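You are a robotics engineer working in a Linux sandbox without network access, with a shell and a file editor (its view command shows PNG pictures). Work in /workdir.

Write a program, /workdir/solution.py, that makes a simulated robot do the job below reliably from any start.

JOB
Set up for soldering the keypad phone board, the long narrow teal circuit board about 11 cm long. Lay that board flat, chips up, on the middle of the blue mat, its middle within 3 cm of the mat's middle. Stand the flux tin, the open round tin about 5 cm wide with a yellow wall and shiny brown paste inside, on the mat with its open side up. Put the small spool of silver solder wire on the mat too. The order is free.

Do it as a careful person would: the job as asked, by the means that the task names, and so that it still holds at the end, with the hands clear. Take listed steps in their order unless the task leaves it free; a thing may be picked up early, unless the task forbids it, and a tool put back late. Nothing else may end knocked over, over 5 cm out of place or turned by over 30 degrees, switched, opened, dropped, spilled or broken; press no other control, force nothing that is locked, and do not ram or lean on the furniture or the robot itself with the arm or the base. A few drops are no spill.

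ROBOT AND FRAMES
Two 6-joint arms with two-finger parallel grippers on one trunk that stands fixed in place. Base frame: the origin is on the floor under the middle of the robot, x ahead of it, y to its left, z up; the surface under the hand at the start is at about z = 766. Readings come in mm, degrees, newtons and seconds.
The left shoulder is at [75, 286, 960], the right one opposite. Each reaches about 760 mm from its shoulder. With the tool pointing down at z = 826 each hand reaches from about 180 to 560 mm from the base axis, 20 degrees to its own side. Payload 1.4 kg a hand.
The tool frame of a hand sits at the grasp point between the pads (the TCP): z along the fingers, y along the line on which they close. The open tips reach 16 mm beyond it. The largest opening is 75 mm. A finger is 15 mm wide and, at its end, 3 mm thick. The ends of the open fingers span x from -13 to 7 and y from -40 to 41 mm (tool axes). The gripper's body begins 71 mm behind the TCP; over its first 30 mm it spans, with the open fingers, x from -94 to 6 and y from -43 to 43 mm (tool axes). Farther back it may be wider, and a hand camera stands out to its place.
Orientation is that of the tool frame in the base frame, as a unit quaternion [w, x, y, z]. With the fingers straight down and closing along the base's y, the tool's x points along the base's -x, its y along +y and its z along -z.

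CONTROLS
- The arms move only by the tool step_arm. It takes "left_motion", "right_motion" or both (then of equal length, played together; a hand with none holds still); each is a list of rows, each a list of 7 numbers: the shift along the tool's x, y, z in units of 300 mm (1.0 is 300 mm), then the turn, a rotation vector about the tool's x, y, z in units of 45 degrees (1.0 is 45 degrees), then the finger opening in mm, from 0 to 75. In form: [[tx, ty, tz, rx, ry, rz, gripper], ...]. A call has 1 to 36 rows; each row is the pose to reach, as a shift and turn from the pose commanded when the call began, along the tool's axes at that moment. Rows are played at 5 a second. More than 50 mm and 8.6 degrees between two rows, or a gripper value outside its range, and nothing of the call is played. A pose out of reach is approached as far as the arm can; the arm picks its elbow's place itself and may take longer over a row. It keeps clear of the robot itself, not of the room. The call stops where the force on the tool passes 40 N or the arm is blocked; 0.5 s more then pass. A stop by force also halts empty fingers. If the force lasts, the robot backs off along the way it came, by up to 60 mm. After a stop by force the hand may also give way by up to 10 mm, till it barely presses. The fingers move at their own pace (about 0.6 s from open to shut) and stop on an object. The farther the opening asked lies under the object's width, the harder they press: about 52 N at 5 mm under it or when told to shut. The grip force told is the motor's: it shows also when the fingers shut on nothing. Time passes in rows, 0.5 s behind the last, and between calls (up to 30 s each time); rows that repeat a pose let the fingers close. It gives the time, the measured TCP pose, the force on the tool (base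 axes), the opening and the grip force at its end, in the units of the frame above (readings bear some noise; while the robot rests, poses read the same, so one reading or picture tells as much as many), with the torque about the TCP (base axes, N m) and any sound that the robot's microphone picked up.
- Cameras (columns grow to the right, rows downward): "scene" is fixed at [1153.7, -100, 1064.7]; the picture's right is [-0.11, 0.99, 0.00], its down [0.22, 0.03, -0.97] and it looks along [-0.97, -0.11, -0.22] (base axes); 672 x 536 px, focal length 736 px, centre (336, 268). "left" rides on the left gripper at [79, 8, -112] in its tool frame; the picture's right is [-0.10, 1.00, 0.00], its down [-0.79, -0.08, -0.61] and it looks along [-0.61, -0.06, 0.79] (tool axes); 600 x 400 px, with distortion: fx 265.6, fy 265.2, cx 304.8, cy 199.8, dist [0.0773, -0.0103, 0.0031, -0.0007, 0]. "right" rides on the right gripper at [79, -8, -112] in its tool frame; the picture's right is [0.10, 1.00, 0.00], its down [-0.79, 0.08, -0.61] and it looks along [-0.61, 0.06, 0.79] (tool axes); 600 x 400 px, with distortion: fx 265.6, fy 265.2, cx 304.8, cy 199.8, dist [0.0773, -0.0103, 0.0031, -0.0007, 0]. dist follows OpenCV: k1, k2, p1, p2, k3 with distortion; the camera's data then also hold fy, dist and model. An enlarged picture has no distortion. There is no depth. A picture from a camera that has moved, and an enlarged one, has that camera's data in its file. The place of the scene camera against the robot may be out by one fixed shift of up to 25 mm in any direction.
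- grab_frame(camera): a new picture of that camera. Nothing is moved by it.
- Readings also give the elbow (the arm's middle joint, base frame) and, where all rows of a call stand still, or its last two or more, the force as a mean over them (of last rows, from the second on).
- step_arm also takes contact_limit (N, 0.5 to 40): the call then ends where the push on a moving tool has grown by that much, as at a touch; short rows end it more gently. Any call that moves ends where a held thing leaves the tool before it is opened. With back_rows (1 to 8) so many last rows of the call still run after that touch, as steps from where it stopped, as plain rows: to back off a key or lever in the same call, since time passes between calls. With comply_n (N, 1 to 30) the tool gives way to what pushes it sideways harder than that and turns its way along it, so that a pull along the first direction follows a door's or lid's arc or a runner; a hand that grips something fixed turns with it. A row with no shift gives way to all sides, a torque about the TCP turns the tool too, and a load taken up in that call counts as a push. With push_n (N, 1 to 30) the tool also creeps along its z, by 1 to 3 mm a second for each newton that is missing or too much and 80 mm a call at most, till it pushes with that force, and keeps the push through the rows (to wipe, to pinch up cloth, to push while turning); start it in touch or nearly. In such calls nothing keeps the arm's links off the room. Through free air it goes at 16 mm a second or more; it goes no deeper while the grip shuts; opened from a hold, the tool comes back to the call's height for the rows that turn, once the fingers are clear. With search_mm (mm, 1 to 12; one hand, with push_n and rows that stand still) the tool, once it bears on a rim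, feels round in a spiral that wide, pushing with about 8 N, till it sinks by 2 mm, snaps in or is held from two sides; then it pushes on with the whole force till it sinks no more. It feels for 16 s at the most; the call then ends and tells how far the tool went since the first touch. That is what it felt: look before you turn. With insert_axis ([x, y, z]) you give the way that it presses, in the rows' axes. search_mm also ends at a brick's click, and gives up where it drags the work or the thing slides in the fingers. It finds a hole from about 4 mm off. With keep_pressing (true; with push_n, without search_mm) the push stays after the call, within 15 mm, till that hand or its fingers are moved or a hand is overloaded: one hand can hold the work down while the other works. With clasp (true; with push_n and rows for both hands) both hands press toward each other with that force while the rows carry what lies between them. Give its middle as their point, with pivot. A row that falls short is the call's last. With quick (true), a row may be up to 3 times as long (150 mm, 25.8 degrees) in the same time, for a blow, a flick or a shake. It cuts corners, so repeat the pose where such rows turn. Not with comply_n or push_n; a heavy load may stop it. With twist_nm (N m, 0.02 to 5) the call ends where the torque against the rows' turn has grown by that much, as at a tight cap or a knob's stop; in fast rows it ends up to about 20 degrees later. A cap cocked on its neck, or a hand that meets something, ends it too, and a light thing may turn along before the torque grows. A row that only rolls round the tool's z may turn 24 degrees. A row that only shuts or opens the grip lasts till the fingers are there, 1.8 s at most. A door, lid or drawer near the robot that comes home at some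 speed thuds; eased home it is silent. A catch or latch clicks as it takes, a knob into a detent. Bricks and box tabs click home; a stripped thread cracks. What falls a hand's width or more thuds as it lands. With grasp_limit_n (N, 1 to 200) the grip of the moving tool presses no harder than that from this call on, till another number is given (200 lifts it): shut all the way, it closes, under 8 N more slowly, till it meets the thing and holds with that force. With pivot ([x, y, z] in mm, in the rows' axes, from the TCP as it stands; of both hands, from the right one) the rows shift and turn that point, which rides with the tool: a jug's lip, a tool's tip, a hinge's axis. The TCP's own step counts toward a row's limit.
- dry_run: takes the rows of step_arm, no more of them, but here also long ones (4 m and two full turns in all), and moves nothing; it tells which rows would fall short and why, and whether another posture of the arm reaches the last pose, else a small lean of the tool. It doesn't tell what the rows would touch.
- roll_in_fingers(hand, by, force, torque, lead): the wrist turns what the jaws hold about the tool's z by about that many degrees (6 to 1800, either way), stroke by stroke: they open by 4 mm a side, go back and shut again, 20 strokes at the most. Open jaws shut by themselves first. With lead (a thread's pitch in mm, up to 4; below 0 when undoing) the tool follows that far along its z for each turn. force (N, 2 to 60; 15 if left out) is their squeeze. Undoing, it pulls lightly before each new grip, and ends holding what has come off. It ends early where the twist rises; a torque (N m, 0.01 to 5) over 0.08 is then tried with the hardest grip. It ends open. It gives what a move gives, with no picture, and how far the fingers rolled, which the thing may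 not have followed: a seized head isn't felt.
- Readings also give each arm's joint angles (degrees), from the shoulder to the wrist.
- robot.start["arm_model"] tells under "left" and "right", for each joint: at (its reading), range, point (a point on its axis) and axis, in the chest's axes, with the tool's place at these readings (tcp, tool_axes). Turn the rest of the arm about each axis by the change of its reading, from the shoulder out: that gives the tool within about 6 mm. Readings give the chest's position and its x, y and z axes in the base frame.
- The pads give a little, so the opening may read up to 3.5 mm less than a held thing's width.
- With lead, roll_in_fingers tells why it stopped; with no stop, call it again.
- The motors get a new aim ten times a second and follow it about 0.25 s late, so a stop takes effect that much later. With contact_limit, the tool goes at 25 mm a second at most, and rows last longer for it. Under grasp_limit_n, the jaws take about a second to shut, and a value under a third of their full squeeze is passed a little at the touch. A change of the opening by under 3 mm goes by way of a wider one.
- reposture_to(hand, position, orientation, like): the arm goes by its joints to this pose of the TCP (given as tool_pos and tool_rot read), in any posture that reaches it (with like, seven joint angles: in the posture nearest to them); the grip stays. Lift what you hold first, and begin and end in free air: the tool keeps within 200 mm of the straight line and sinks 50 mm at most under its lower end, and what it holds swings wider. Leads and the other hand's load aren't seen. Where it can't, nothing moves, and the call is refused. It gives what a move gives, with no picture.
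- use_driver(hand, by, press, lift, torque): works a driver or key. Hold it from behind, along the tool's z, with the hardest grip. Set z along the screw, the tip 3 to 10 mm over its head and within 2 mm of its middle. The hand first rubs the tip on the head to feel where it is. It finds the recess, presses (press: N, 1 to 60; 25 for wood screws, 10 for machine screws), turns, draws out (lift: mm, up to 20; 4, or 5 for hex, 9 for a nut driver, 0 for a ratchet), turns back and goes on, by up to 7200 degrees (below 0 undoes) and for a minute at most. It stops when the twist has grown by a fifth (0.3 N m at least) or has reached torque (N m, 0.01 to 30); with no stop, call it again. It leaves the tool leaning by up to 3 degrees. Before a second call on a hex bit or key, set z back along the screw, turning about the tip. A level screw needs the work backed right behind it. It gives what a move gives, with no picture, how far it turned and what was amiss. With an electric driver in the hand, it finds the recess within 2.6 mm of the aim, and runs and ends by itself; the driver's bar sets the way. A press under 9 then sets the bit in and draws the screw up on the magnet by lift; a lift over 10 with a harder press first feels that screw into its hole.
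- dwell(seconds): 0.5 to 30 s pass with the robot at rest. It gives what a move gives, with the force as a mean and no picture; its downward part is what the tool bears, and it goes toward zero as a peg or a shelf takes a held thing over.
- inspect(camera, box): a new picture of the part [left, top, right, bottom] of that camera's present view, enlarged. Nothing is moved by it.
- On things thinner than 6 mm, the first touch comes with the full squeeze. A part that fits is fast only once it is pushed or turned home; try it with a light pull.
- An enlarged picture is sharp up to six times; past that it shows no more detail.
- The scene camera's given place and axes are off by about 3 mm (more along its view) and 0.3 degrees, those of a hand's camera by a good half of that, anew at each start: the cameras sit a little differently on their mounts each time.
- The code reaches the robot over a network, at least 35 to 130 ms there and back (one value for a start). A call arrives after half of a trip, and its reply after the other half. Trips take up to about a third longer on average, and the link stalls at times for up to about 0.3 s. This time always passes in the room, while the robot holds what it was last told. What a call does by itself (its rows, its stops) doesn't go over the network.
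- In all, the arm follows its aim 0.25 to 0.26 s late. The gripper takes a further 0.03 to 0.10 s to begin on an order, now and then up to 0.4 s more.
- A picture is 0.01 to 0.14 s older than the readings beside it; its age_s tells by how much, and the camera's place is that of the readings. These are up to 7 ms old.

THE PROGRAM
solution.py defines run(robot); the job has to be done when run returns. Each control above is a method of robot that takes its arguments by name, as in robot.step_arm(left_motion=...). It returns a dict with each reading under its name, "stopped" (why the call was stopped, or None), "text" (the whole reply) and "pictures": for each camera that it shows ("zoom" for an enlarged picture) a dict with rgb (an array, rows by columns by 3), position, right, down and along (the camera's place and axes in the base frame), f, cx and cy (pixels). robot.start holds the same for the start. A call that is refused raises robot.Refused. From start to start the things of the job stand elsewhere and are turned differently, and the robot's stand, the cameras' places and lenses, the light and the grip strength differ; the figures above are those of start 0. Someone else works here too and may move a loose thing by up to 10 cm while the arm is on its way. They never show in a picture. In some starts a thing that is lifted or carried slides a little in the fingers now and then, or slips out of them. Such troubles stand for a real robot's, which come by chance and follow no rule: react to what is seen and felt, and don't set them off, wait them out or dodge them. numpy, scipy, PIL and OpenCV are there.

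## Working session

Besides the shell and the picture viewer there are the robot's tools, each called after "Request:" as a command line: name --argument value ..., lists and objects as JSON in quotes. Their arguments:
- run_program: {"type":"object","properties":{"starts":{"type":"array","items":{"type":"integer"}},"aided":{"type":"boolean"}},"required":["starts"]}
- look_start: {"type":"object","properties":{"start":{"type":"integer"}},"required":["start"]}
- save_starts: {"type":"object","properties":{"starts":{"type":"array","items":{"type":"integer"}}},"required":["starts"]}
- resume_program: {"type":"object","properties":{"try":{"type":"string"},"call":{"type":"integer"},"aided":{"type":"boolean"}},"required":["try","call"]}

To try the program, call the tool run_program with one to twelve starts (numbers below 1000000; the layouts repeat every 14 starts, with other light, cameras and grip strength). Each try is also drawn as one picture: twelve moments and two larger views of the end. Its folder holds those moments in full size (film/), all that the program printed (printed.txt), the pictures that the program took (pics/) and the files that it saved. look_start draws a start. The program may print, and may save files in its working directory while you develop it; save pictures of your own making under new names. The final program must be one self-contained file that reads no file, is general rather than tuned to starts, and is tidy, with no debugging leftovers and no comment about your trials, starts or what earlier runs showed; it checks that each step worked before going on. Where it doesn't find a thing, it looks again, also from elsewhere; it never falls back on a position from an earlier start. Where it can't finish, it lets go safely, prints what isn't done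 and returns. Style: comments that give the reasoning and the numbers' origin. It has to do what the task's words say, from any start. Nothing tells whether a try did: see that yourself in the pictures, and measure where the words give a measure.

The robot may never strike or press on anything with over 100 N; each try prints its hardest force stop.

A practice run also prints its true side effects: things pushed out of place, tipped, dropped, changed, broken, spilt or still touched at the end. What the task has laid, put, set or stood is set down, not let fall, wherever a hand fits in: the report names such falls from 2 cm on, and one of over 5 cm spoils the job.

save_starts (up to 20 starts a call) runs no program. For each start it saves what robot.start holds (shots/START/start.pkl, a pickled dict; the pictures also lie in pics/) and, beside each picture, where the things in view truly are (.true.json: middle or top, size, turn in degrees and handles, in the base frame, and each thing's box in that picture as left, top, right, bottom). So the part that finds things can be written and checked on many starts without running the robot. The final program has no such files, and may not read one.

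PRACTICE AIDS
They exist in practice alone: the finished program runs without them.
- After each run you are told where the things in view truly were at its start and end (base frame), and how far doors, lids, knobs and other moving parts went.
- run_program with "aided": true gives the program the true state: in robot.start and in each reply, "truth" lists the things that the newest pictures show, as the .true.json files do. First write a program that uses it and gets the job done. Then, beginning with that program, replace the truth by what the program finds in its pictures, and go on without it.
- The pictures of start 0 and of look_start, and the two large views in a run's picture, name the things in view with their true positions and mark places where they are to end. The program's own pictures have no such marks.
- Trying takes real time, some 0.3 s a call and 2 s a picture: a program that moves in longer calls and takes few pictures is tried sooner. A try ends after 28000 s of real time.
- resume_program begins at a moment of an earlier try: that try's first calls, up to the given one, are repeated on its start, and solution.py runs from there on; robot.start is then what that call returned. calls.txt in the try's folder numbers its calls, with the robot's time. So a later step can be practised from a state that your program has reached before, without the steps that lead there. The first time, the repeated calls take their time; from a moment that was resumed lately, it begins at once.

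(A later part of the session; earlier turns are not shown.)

Request:
run_program --starts '[1400,2103,3505,4906,5607,7008,8411]'

```text
start 1400: the program ran to its end; ended at 247 s after 132 calls; force stops 0; side effects: none; picture: runs/013_start1400/film.png
truly, at the start (base frame, mm): keypad phone board middle [451.0, -78.0, 771.0], turned -90.0 degrees; soldering mat middle [464.0, -178.0, 768.0], turned -83.0 degrees; flux tin middle [354.0, 17.0, 772.0], turned -162.0 degrees; solder spool middle [419.0, 43.0, 781.0], turned -90.0 degrees; hot air wand middle [332.0, 181.0, 902.0], turned -96.0 degrees; red test plug middle [330.0, 132.0, 811.0], turned -99.0 degrees; soldering iron middle [317.0, -237.0, 776.0], turned -23.0 degrees; black test plug middle [321.0, 142.0, 805.0], turned -99.0 degrees; sim holder middle [350.0, -126.0, 772.0], turned -83.0 degrees; shield can middle [374.0, -134.0, 772.0], turned -83.0 degrees; phone main board middle [372.0, -117.0, 771.0], turned -83.0 degrees; meter range dial middle [374.0, 143.0, 802.0], turned to -0.0 degrees (shut -120.0, open 120.0); meter max button middle [408.0, 112.0, 802.0], slid to -0.0 (shut 0.0, open 2.0); dirty usb cable middle [403.0, -317.0, 771.0]; red backing film middle [415.0, -340.0, 770.0], turned -90.0 degrees; multimeter middle [407.0, 136.0, 781.0], turned -99.0 degrees
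truly, at the end (base frame, mm): keypad phone board middle [452.0, -177.0, 771.0], turned -80.0 degrees; soldering mat middle [464.0, -178.0, 768.0], turned -83.0 degrees; flux tin middle [437.0, -60.0, 776.0], turned -160.0 degrees; solder spool middle [360.0, -56.0, 784.0], turned -90.0 degrees; shield can middle [374.0, -134.0, 772.0], turned -83.0 degrees; phone main board middle [372.0, -117.0, 771.0], turned -83.0 degrees; sim holder middle [350.0, -126.0, 772.0], turned -83.0 degrees; iron temperature knob middle [301.0, 262.0, 849.0], turned to 0.0 degrees (shut -120.0, open 120.0); soldering iron middle [316.0, -237.0, 776.0], turned -23.0 degrees; hot air wand middle [332.0, 181.0, 902.0], turned -96.0 degrees; desoldering braid reel middle [567.0, -162.0, 775.0], turned -90.0 degrees; hot air switch middle [301.0, 305.0, 801.0], slid to -0.0 (shut 0.0, open 12.0); iron switch middle [304.0, 261.0, 801.0], slid to -0.0 (shut 0.0, open 12.0); brass heat sink middle [540.0, -34.0, 774.0], turned -90.0 degrees; cleaning toothbrush middle [535.0, -254.0, 777.0], turned -73.0 degrees; dirty usb cable middle [403.0, -317.0, 771.0]
truly, parts that move: meter range dial turns from -120 (shut) to 120 (open) degrees: -0 at the start, -0 to -0 on the way, -0 at the end; meter max button slides from 0 (shut) to 2 (open) mm: -0 at the start, -0 to -0 on the way, -0 at the end; iron temperature knob turns from -120 (shut) to 120 (open) degrees: 0 at the start, 0 to 0 on the way, 0 at the end; hot air switch slides from 0 (shut) to 12 (open) mm: -0 at the start, -0 to -0 on the way, -0 at the end; iron switch slides from 0 (shut) to 12 (open) mm: -0 at the start, -0 to -0 on the way, -0 at the end; uv torch button slides from 0 (shut) to 2 (open) mm: -0 at the start, -0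 to -0 on the way, -0 at the end; meter hold button slides from 0 (shut) to 2 (open) mm: -0 at the start, -0 to -0 on the way, -0 at the end; air flow knob turns from -120 (shut) to 120 (open) degrees: -120 at the start, -120 to -120 on the way, -120 at the end
Done: the board lies on the mat's middle; the tin and the spool are on the mat.

start 2103: the program ran to its end; ended at 263 s after 136 calls; force stops 0; side effects: none; picture: runs/013_start2103/film.png
truly, at the start (base frame, mm): keypad phone board middle [501.0, -78.0, 771.0], turned -90.0 degrees; soldering mat middle [514.0, -178.0, 768.0], turned -83.0 degrees; flux tin middle [389.0, 26.0, 772.0], turned 112.0 degrees; solder spool middle [469.0, 43.0, 781.0], turned -90.0 degrees; hot air wand middle [382.0, 181.0, 902.0], turned -96.0 degrees; red test plug middle [380.0, 132.0, 811.0], turned -99.0 degrees; black test plug middle [371.0, 142.0, 805.0], turned -99.0 degrees; meter range dial middle [424.0, 143.0, 802.0], turned to -0.0 degrees (shut -120.0, open 120.0); meter max button middle [458.0, 112.0, 802.0], slid to -0.0 (shut 0.0, open 2.0); iron temperature knob middle [351.0, 262.0, 849.0], turned to 0.0 degrees (shut -120.0, open 120.0); multimeter middle [457.0, 136.0, 781.0], turned -99.0 degrees; meter hold button middle [466.0, 163.0, 798.0], slid to -0.0 (shut 0.0, open 2.0); iron switch middle [354.0, 261.0, 801.0], slid to -0.0 (shut 0.0, open 12.0); air flow knob middle [348.0, 312.0, 849.0], turned to -120.0 degrees (shut -120.0, open 120.0); soldering iron middle [367.0, -237.0, 776.0], turned -23.0 degrees; hot air switch middle [351.0, 305.0, 801.0], slid to -0.0 (shut 0.0, open 12.0)
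truly, at the end (base frame, mm): keypad phone board middle [509.0, -177.0, 771.0], turned -70.0 degrees; soldering mat middle [514.0, -178.0, 768.0], turned -83.0 degrees; flux tin middle [493.0, -56.0, 776.0], turned 112.0 degrees; solder spool middle [413.0, -55.0, 784.0], turned -89.0 degrees; shield can middle [424.0, -134.0, 772.0], turned -83.0 degrees; phone main board middle [422.0, -118.0, 771.0], turned -83.0 degrees; sim holder middle [400.0, -126.0, 772.0], turned -83.0 degrees; soldering iron middle [366.0, -237.0, 776.0], turned -23.0 degrees; air flow knob middle [348.0, 312.0, 849.0], turned to -120.0 degrees (shut -120.0, open 120.0); iron temperature knob middle [351.0, 262.0, 849.0], turned to 0.0 degrees (shut -120.0, open 120.0); desoldering braid reel middle [617.0, -162.0, 775.0], turned -90.0 degrees; brass heat sink middle [590.0, -34.0, 774.0], turned -90.0 degrees; cleaning toothbrush middle [585.0, -254.0, 777.0], turned -73.0 degrees; dirty usb cable middle [453.0, -317.0, 771.0]; hot air wand middle [382.0, 181.0, 902.0], turned -96.0 degrees; contact eraser middle [566.0, -277.0, 773.0], turned -90.0 degrees
truly, parts that move: meter range dial turns from -120 (shut) to 120 (open) degrees: -0 at the start, -0 to -0 on the way, -0 at the end; meter max button slides from 0 (shut) to 2 (open) mm: -0 at the start, -0 to -0 on the way, -0 at the end; iron temperature knob turns from -120 (shut) to 120 (open) degrees: 0 at the start, 0 to 0 on the way, 0 at the end; meter hold button slides from 0 (shut) to 2 (open) mm: -0 at the start, -0 to -0 on the way, -0 at the end; iron switch slides from 0 (shut) to 12 (open) mm: -0 at the start, -0 to -0 on the way, -0 at the end; air flow knob turns from -120 (shut) to 120 (open) degrees: -120 at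 the start, -120 to -120 on the way, -120 at the end; hot air switch slides from 0 (shut) to 12 (open) mm: -0 at the start, -0 to -0 on the way, -0 at the end; uv torch button slides from 0 (shut) to 2 (open) mm: -0 at the start, -0 to -0 on the way, -0 at the end
Done: the board lies on the mat's middle; the tin and the spool are on the mat.

start 3505: the program ran to its end; ended at 356 s after 194 calls; force stops 0; side effects: none; picture: runs/013_start3505/film.png
truly, at the start (base frame, mm): keypad phone board middle [501.0, -28.0, 771.0], turned -90.0 degrees; soldering mat middle [514.0, -128.0, 768.0], turned -83.0 degrees; flux tin middle [375.0, 81.0, 772.0], turned 171.0 degrees; solder spool middle [452.0, 92.0, 781.0], turned -173.0 degrees; soldering iron middle [367.0, -187.0, 776.0], turned -23.0 degrees; sim holder middle [400.0, -76.0, 772.0], turned -83.0 degrees; shield can middle [424.0, -84.0, 772.0], turned -83.0 degrees; hot air wand middle [382.0, 231.0, 902.0], turned -96.0 degrees; phone main board middle [422.0, -68.0, 771.0], turned -83.0 degrees; red test plug middle [381.0, 182.0, 811.0], turned -99.0 degrees; black test plug middle [371.0, 192.0, 805.0], turned -99.0 degrees; dirty usb cable middle [453.0, -267.0, 771.0]; meter range dial middle [424.0, 193.0, 802.0], turned to -0.0 degrees (shut -120.0, open 120.0); iron temperature knob middle [351.0, 312.0, 849.0], turned to 0.0 degrees (shut -120.0, open 120.0); meter max button middle [458.0, 162.0, 802.0], slid to -0.0 (shut 0.0, open 2.0); round opening pick middle [445.0, -300.0, 770.0], turned -90.0 degrees
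truly, at the end (base frame, mm): keypad phone board middle [508.0, -126.0, 771.0], turned -70.0 degrees; soldering mat middle [514.0, -128.0, 768.0], turned -83.0 degrees; flux tin middle [417.0, -14.0, 776.0], turned -158.0 degrees; solder spool middle [514.0, -6.0, 779.0], turned -174.0 degrees; shield can middle [424.0, -84.0, 772.0], turned -83.0 degrees; phone main board middle [422.0, -68.0, 771.0], turned -83.0 degrees; sim holder middle [400.0, -76.0, 772.0], turned -83.0 degrees; soldering iron middle [367.0, -187.0, 776.0], turned -23.0 degrees; iron temperature knob middle [351.0, 312.0, 849.0], turned to 0.0 degrees (shut -120.0, open 120.0); air flow knob middle [348.0, 362.0, 849.0], turned to -120.0 degrees (shut -120.0, open 120.0); hot air wand middle [382.0, 231.0, 902.0], turned -96.0 degrees; desoldering braid reel middle [617.0, -112.0, 775.0], turned -90.0 degrees; brass heat sink middle [590.0, 16.0, 774.0], turned -90.0 degrees; dirty usb cable middle [454.0, -267.0, 771.0]; cleaning toothbrush middle [585.0, -204.0, 777.0], turned -73.0 degrees; contact eraser middle [566.0, -227.0, 773.0], turned -90.0 degrees
truly, parts that move: meter range dial turns from -120 (shut) to 120 (open) degrees: -0 at the start, -0 to -0 on the way, -0 at the end; iron temperature knob turns from -120 (shut) to 120 (open) degrees: 0 at the start, 0 to 0 on the way, 0 at the end; meter max button slides from 0 (shut) to 2 (open) mm: -0 at the start, -0 to -0 on the way, -0 at the end; air flow knob turns from -120 (shut) to 120 (open) degrees: -120 at the start, -120 to -120 on the way, -120 at the end; iron switch slides from 0 (shut) to 12 (open) mm: -0 at the start, -0 to -0 on the way, -0 at the end; hot air switch slides from 0 (shut) to 12 (open) mm: -0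 at the start, -0 to -0 on the way, -0 at the end; uv torch button slides from 0 (shut) to 2 (open) mm: -0 at the start, -0 to -0 on the way, -0 at the end; meter hold button slides from 0 (shut) to 2 (open) mm: -0 at the start, -0 to -0 on the way, -0 at the end
The flux tin has to be tried again: stopped in row 8 (right hand): the held thing left the tool.
The flux tin has to be tried again: stopped in row 7 (right hand): the held thing left the tool.
Done: the board lies on the mat's middle; the tin and the spool are on the mat.

start 4906: the program ran to its end; ended at 257 s after 136 calls; force stops 0; side effects: none; picture: runs/013_start4906/film.png
truly, at the start (base frame, mm): keypad phone board middle [501.0, -28.0, 771.0], turned -90.0 degrees; soldering mat middle [514.0, -128.0, 768.0], turned -83.0 degrees; flux tin middle [410.0, 69.0, 772.0], turned 87.0 degrees; solder spool middle [469.0, 93.0, 781.0], turned -90.0 degrees; hot air wand middle [382.0, 231.0, 902.0], turned -96.0 degrees; red test plug middle [381.0, 182.0, 811.0], turned -99.0 degrees; black test plug middle [371.0, 192.0, 805.0], turned -99.0 degrees; iron temperature knob middle [351.0, 312.0, 849.0], turned to 0.0 degrees (shut -120.0, open 120.0); meter range dial middle [424.0, 193.0, 802.0], turned to -0.0 degrees (shut -120.0, open 120.0); meter max button middle [458.0, 162.0, 802.0], slid to -0.0 (shut 0.0, open 2.0); soldering iron middle [367.0, -187.0, 776.0], turned -23.0 degrees; iron switch middle [354.0, 311.0, 801.0], slid to -0.0 (shut 0.0, open 12.0); sim holder middle [400.0, -76.0, 772.0], turned -83.0 degrees; meter hold button middle [466.0, 213.0, 798.0], slid to -0.0 (shut 0.0, open 2.0); multimeter middle [457.0, 186.0, 781.0], turned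 -99.0 degrees; air flow knob middle [348.0, 362.0, 849.0], turned to -120.0 degrees (shut -120.0, open 120.0)
truly, at the end (base frame, mm): keypad phone board middle [505.0, -129.0, 771.0], turned -70.0 degrees; soldering mat middle [514.0, -128.0, 768.0], turned -83.0 degrees; flux tin middle [482.0, -12.0, 776.0], turned 87.0 degrees; solder spool middle [409.0, -4.0, 784.0], turned -90.0 degrees; shield can middle [424.0, -84.0, 772.0], turned -83.0 degrees; phone main board middle [422.0, -67.0, 771.0], turned -83.0 degrees; sim holder middle [400.0, -76.0, 772.0], turned -83.0 degrees; soldering iron middle [367.0, -187.0, 776.0], turned -23.0 degrees; iron temperature knob middle [351.0, 312.0, 849.0], turned to 0.0 degrees (shut -120.0, open 120.0); hot air wand middle [382.0, 231.0, 902.0], turned -96.0 degrees; air flow knob middle [348.0, 362.0, 849.0], turned to -120.0 degrees (shut -120.0, open 120.0); desoldering braid reel middle [617.0, -112.0, 775.0], turned -90.0 degrees; brass heat sink middle [590.0, 16.0, 774.0], turned -90.0 degrees; cleaning toothbrush middle [585.0, -204.0, 777.0], turned -73.0 degrees; hot air temperature knob middle [343.0, 412.0, 849.0], turned to -120.0 degrees (shut -120.0, open 120.0); dirty usb cable middle [454.0, -267.0, 771.0]
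truly, parts that move: iron temperature knob turns from -120 (shut) to 120 (open) degrees: 0 at the start, 0 to 0 on the way, 0 at the end; meter range dial turns from -120 (shut) to 120 (open) degrees: -0 at the start, -0 to -0 on the way, -0 at the end; meter max button slides from 0 (shut) to 2 (open) mm: -0 at the start, -0 to -0 on the way, -0 at the end; iron switch slides from 0 (shut) to 12 (open) mm: -0 at the start, -0 to -0 on the way, -0 at the end; meter hold button slides from 0 (shut) to 2 (open) mm: -0 at the start, -0 to -0 on the way, -0 at the end; air flow knob turns from -120 (shut) to 120 (open) degrees: -120 at the start, -120 to -120 on the way, -120 at the end; hot air temperature knob turns from -120 (shut) to 120 (open) degrees: -120 at the start, -120 to -120 on the way, -120 at the end; hot air switch slides from 0 (shut) to 12 (open) mm: -0 at the start, -0 to -0 on the way, -0 at the end
Done: the board lies on the mat's middle; the tin and the spool are on the mat.

start 5607: the program ran to its end; ended at 257 s after 130 calls; force stops 0; side effects: none; picture: runs/013_start5607/film.png
truly, at the start (base frame, mm): keypad phone board middle [451.0, 22.0, 771.0], turned -90.0 degrees; soldering mat middle [464.0, -78.0, 768.0], turned -83.0 degrees; flux tin middle [333.0, 106.0, 772.0], turned 137.0 degrees; solder spool middle [419.0, 143.0, 781.0], turned -90.0 degrees; hot air wand middle [332.0, 281.0, 902.0], turned -96.0 degrees; red test plug middle [330.0, 232.0, 811.0], turned -99.0 degrees; black test plug middle [321.0, 242.0, 805.0], turned -99.0 degrees; meter range dial middle [374.0, 243.0, 802.0], turned to -0.0 degrees (shut -120.0, open 120.0); meter max button middle [408.0, 212.0, 802.0],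 slid to -0.0 (shut 0.0, open 2.0); meter hold button middle [416.0, 263.0, 798.0], slid to -0.0 (shut 0.0, open 2.0); multimeter middle [407.0, 236.0, 781.0], turned -99.0 degrees; iron temperature knob middle [301.0, 363.0, 849.0], turned to 0.0 degrees (shut -120.0, open 120.0); glue tube middle [342.0, -362.0, 775.0], turned -93.0 degrees; glue cap middle [284.0, -359.0, 767.0], turned -93.0 degrees; cable tag middle [345.0, -345.0, 762.0], turned -90.0 degrees; black usb-c plug middle [361.0, -338.0, 763.0], turned -86.0 degrees
truly, at the end (base frame, mm): keypad phone board middle [457.0, -76.0, 771.0], turned -70.0 degrees; soldering mat middle [464.0, -78.0, 768.0], turned -83.0 degrees; flux tin middle [355.0, 35.0, 776.0], turned 136.0 degrees; solder spool middle [446.0, 54.0, 784.0], turned -90.0 degrees; shield can middle [374.0, -34.0, 772.0], turned -83.0 degrees; phone main board middle [372.0, -17.0, 771.0], turned -83.0 degrees; sim holder middle [350.0, -26.0, 772.0], turned -83.0 degrees; hot air wand middle [332.0, 281.0, 902.0], turned -96.0 degrees; iron temperature knob middle [301.0, 363.0, 849.0], turned to 0.0 degrees (shut -120.0, open 120.0); soldering iron middle [317.0, -137.0, 776.0], turned -23.0 degrees; air flow knob middle [298.0, 412.0, 849.0], turned to -120.0 degrees (shut -120.0, open 120.0); desoldering braid reel middle [567.0, -62.0, 775.0], turned -90.0 degrees; iron switch middle [304.0, 361.0, 801.0], slid to -0.0 (shut 0.0, open 12.0); brass heat sink middle [540.0, 66.0, 774.0], turned -90.0 degrees; black test plug middle [321.0, 242.0, 805.0], turned -99.0 degrees; red test plug middle [330.0, 232.0, 811.0], turned -99.0 degrees
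truly, parts that move: meter range dial turns from -120 (shut) to 120 (open) degrees: -0 at the start, -0 to -0 on the way, -0 at the end; meter max button slides from 0 (shut) to 2 (open) mm: -0 at the start, -0 to -0 on the way, -0 at the end; meter hold button slides from 0 (shut) to 2 (open) mm: -0 at the start, -0 to -0 on the way, -0 at the end; iron temperature knob turns from -120 (shut) to 120 (open) degrees: 0 at the start, 0 to 0 on the way, 0 at the end; air flow knob turns from -120 (shut) to 120 (open) degrees: -120 at the start, -120 to -120 on the way, -120 at the end; iron switch slides from 0 (shut) to 12 (open) mm: -0 at the start, -0 to -0 on the way, -0 at the end; hot air switch slides from 0 (shut) to 12 (open) mm: -0 at the start, -0 to -0 on the way, -0 at the end; uv torch button slides from 0 (shut) to 2 (open) mm: -0 at the start, -0 to -0 on the way, -0 at the end
Done: the board lies on the mat's middle; the tin and the spool are on the mat.

start 7008: the program ran to its end; ended at 254 s after 134 calls; force stops 0; side effects: none; picture: runs/013_start7008/film.png
truly, at the start (base frame, mm): keypad phone board middle [501.0, -78.0, 771.0], turned -90.0 degrees; soldering mat middle [514.0, -178.0, 768.0], turned -83.0 degrees; flux tin middle [349.0, 12.0, 772.0], turned -3.0 degrees; solder spool middle [469.0, 43.0, 781.0], turned -90.0 degrees; hot air wand middle [382.0, 181.0, 902.0], turned -96.0 degrees; red test plug middle [380.0, 132.0, 811.0], turned -99.0 degrees; black test plug middle [371.0, 142.0, 805.0], turned -99.0 degrees; soldering iron middle [367.0, -237.0, 776.0], turned -23.0 degrees; meter range dial middle [424.0, 143.0, 802.0], turned to -0.0 degrees (shut -120.0, open 120.0); sim holder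 middle [400.0, -126.0, 772.0], turned -83.0 degrees; meter max button middle [458.0, 112.0, 802.0], slid to -0.0 (shut 0.0, open 2.0); shield can middle [424.0, -134.0, 772.0], turned -83.0 degrees; phone main board middle [422.0, -118.0, 771.0], turned -83.0 degrees; iron temperature knob middle [351.0, 262.0, 849.0], turned to 0.0 degrees (shut -120.0, open 120.0); multimeter middle [457.0, 136.0, 781.0], turned -99.0 degrees; meter hold button middle [466.0, 163.0, 798.0], slid to -0.0 (shut 0.0, open 2.0)
truly, at the end (base frame, mm): keypad phone board middle [504.0, -174.0, 771.0], turned -80.0 degrees; soldering mat middle [514.0, -178.0, 768.0], turned -83.0 degrees; flux tin middle [486.0, -54.0, 776.0], turned -6.0 degrees; solder spool middle [411.0, -52.0, 779.0], turned -90.0 degrees; shield can middle [424.0, -134.0, 772.0], turned -83.0 degrees; phone main board middle [422.0, -118.0, 771.0], turned -83.0 degrees; sim holder middle [400.0, -126.0, 772.0], turned -83.0 degrees; soldering iron middle [366.0, -237.0, 776.0], turned -23.0 degrees; air flow knob middle [348.0, 312.0, 849.0], turned to -120.0 degrees (shut -120.0, open 120.0); iron temperature knob middle [351.0, 262.0, 849.0], turned to 0.0 degrees (shut -120.0, open 120.0); desoldering braid reel middle [617.0, -162.0, 775.0], turned -90.0 degrees; brass heat sink middle [590.0, -34.0, 774.0], turned -90.0 degrees; hot air wand middle [382.0, 181.0, 902.0], turned -96.0 degrees; speaker driver middle [589.0, 17.0, 778.0], turned -90.0 degrees; cleaning toothbrush middle [585.0, -254.0, 777.0], turned -73.0 degrees; dirty usb cable middle [453.0, -317.0, 771.0]
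truly, parts that move: meter range dial turns from -120 (shut) to 120 (open) degrees: -0 at the start, -0 to -0 on the way, -0 at the end; meter max button slides from 0 (shut) to 2 (open) mm: -0 at the start, -0 to -0 on the way, -0 at the end; iron temperature knob turns from -120 (shut) to 120 (open) degrees: 0 at the start, 0 to 0 on the way, 0 at the end; meter hold button slides from 0 (shut) to 2 (open) mm: -0 at the start, -0 to -0 on the way, -0 at the end; air flow knob turns from -120 (shut) to 120 (open) degrees: -120 at the start, -120 to -120 on the way, -120 at the end; hot air switch slides from 0 (shut) to 12 (open) mm: -0 at the start, -0 to -0 on the way, -0 at the end; iron switch slides from 0 (shut) to 12 (open) mm: -0 at the start, -0 to -0 on the way, -0 at the end; uv torch button slides from 0 (shut) to 2 (open) mm: -0 at the start, -0 to -0 on the way, -0 at the end
Done: the board lies on the mat's middle; the tin and the spool are on the mat.

start 8411: the program ran to its end; ended at 260 s after 136 calls; force stops 0; side effects: none; picture: runs/013_start8411/film.png
truly, at the start (base frame, mm): keypad phone board middle [451.0, -78.0, 771.0], turned -90.0 degrees; soldering mat middle [464.0, -178.0, 768.0], turned -83.0 degrees; flux tin middle [309.0, 7.0, 772.0], turned -25.0 degrees; solder spool middle [451.0, 32.0, 781.0], turned 174.0 degrees; hot air wand middle [332.0, 181.0, 902.0], turned -96.0 degrees; red test plug middle [330.0, 132.0, 811.0], turned -99.0 degrees; black test plug middle [321.0, 142.0, 805.0], turned -99.0 degrees; meter range dial middle [374.0, 143.0, 802.0], turned to -0.0 degrees (shut -120.0, open 120.0); meter max button middle [408.0, 112.0, 802.0], slid to -0.0 (shut 0.0, open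 2.0); iron temperature knob middle [301.0, 262.0, 849.0], turned to 0.0 degrees (shut -120.0, open 120.0); soldering iron middle [317.0, -237.0, 776.0], turned -23.0 degrees; meter hold button middle [416.0, 163.0, 798.0], slid to -0.0 (shut 0.0, open 2.0); multimeter middle [407.0, 136.0, 781.0], turned -99.0 degrees; dirty usb cable middle [403.0, -317.0, 771.0]; shield can middle [374.0, -134.0, 772.0], turned -83.0 degrees; iron switch middle [304.0, 261.0, 801.0], slid to -0.0 (shut 0.0, open 12.0)
truly, at the end (base frame, mm): keypad phone board middle [454.0, -176.0, 771.0], turned -80.0 degrees; soldering mat middle [464.0, -177.0, 768.0], turned -83.0 degrees; flux tin middle [354.0, -67.0, 776.0], turned -54.0 degrees; solder spool middle [465.0, -63.0, 784.0], turned 173.0 degrees; shield can middle [374.0, -134.0, 772.0], turned -83.0 degrees; phone main board middle [372.0, -117.0, 771.0], turned -83.0 degrees; sim holder middle [350.0, -126.0, 772.0], turned -83.0 degrees; air flow knob middle [298.0, 312.0, 849.0], turned to -120.0 degrees (shut -120.0, open 120.0); hot air temperature knob middle [293.0, 362.0, 849.0], turned to -120.0 degrees (shut -120.0, open 120.0); iron temperature knob middle [301.0, 262.0, 849.0], turned to 0.0 degrees (shut -120.0, open 120.0); soldering iron middle [316.0, -237.0, 776.0], turned -23.0 degrees; hot air wand middle [332.0, 181.0, 902.0], turned -96.0 degrees; hot air switch middle [301.0, 305.0, 801.0], slid to -0.0 (shut 0.0, open 12.0); desoldering braid reel middle [567.0, -162.0, 775.0], turned -90.0 degrees; iron switch middle [304.0, 261.0, 801.0], slid to -0.0 (shut 0.0, open 12.0); brass heat sink middle [540.0, -34.0, 774.0], turned -90.0 degrees
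truly, parts that move: meter range dial turns from -120 (shut) to 120 (open) degrees: -0 at the start, -0 to -0 on the way, -0 at the end; meter max button slides from 0 (shut) to 2 (open) mm: -0 at the start, -0 to -0 on the way, -0 at the end; iron temperature knob turns from -120 (shut) to 120 (open) degrees: 0 at the start, 0 to 0 on the way, 0 at the end; meter hold button slides from 0 (shut) to 2 (open) mm: -0 at the start, -0 to -0 on the way, -0 at the end; iron switch slides from 0 (shut) to 12 (open) mm: -0 at the start, -0 to -0 on the way, -0 at the end; air flow knob turns from -120 (shut) to 120 (open) degrees: -120 at the start, -120 to -120 on the way, -120 at the end; hot air temperature knob turns from -120 (shut) to 120 (open) degrees: -120 at the start, -120 to -120 on the way, -120 at the end; hot air switch slides from 0 (shut) to 12 (open) mm: -0 at the start, -0 to -0 on the way, -0 at the end
Done: the board lies on the mat's middle; the tin and the spool are on the mat.
```

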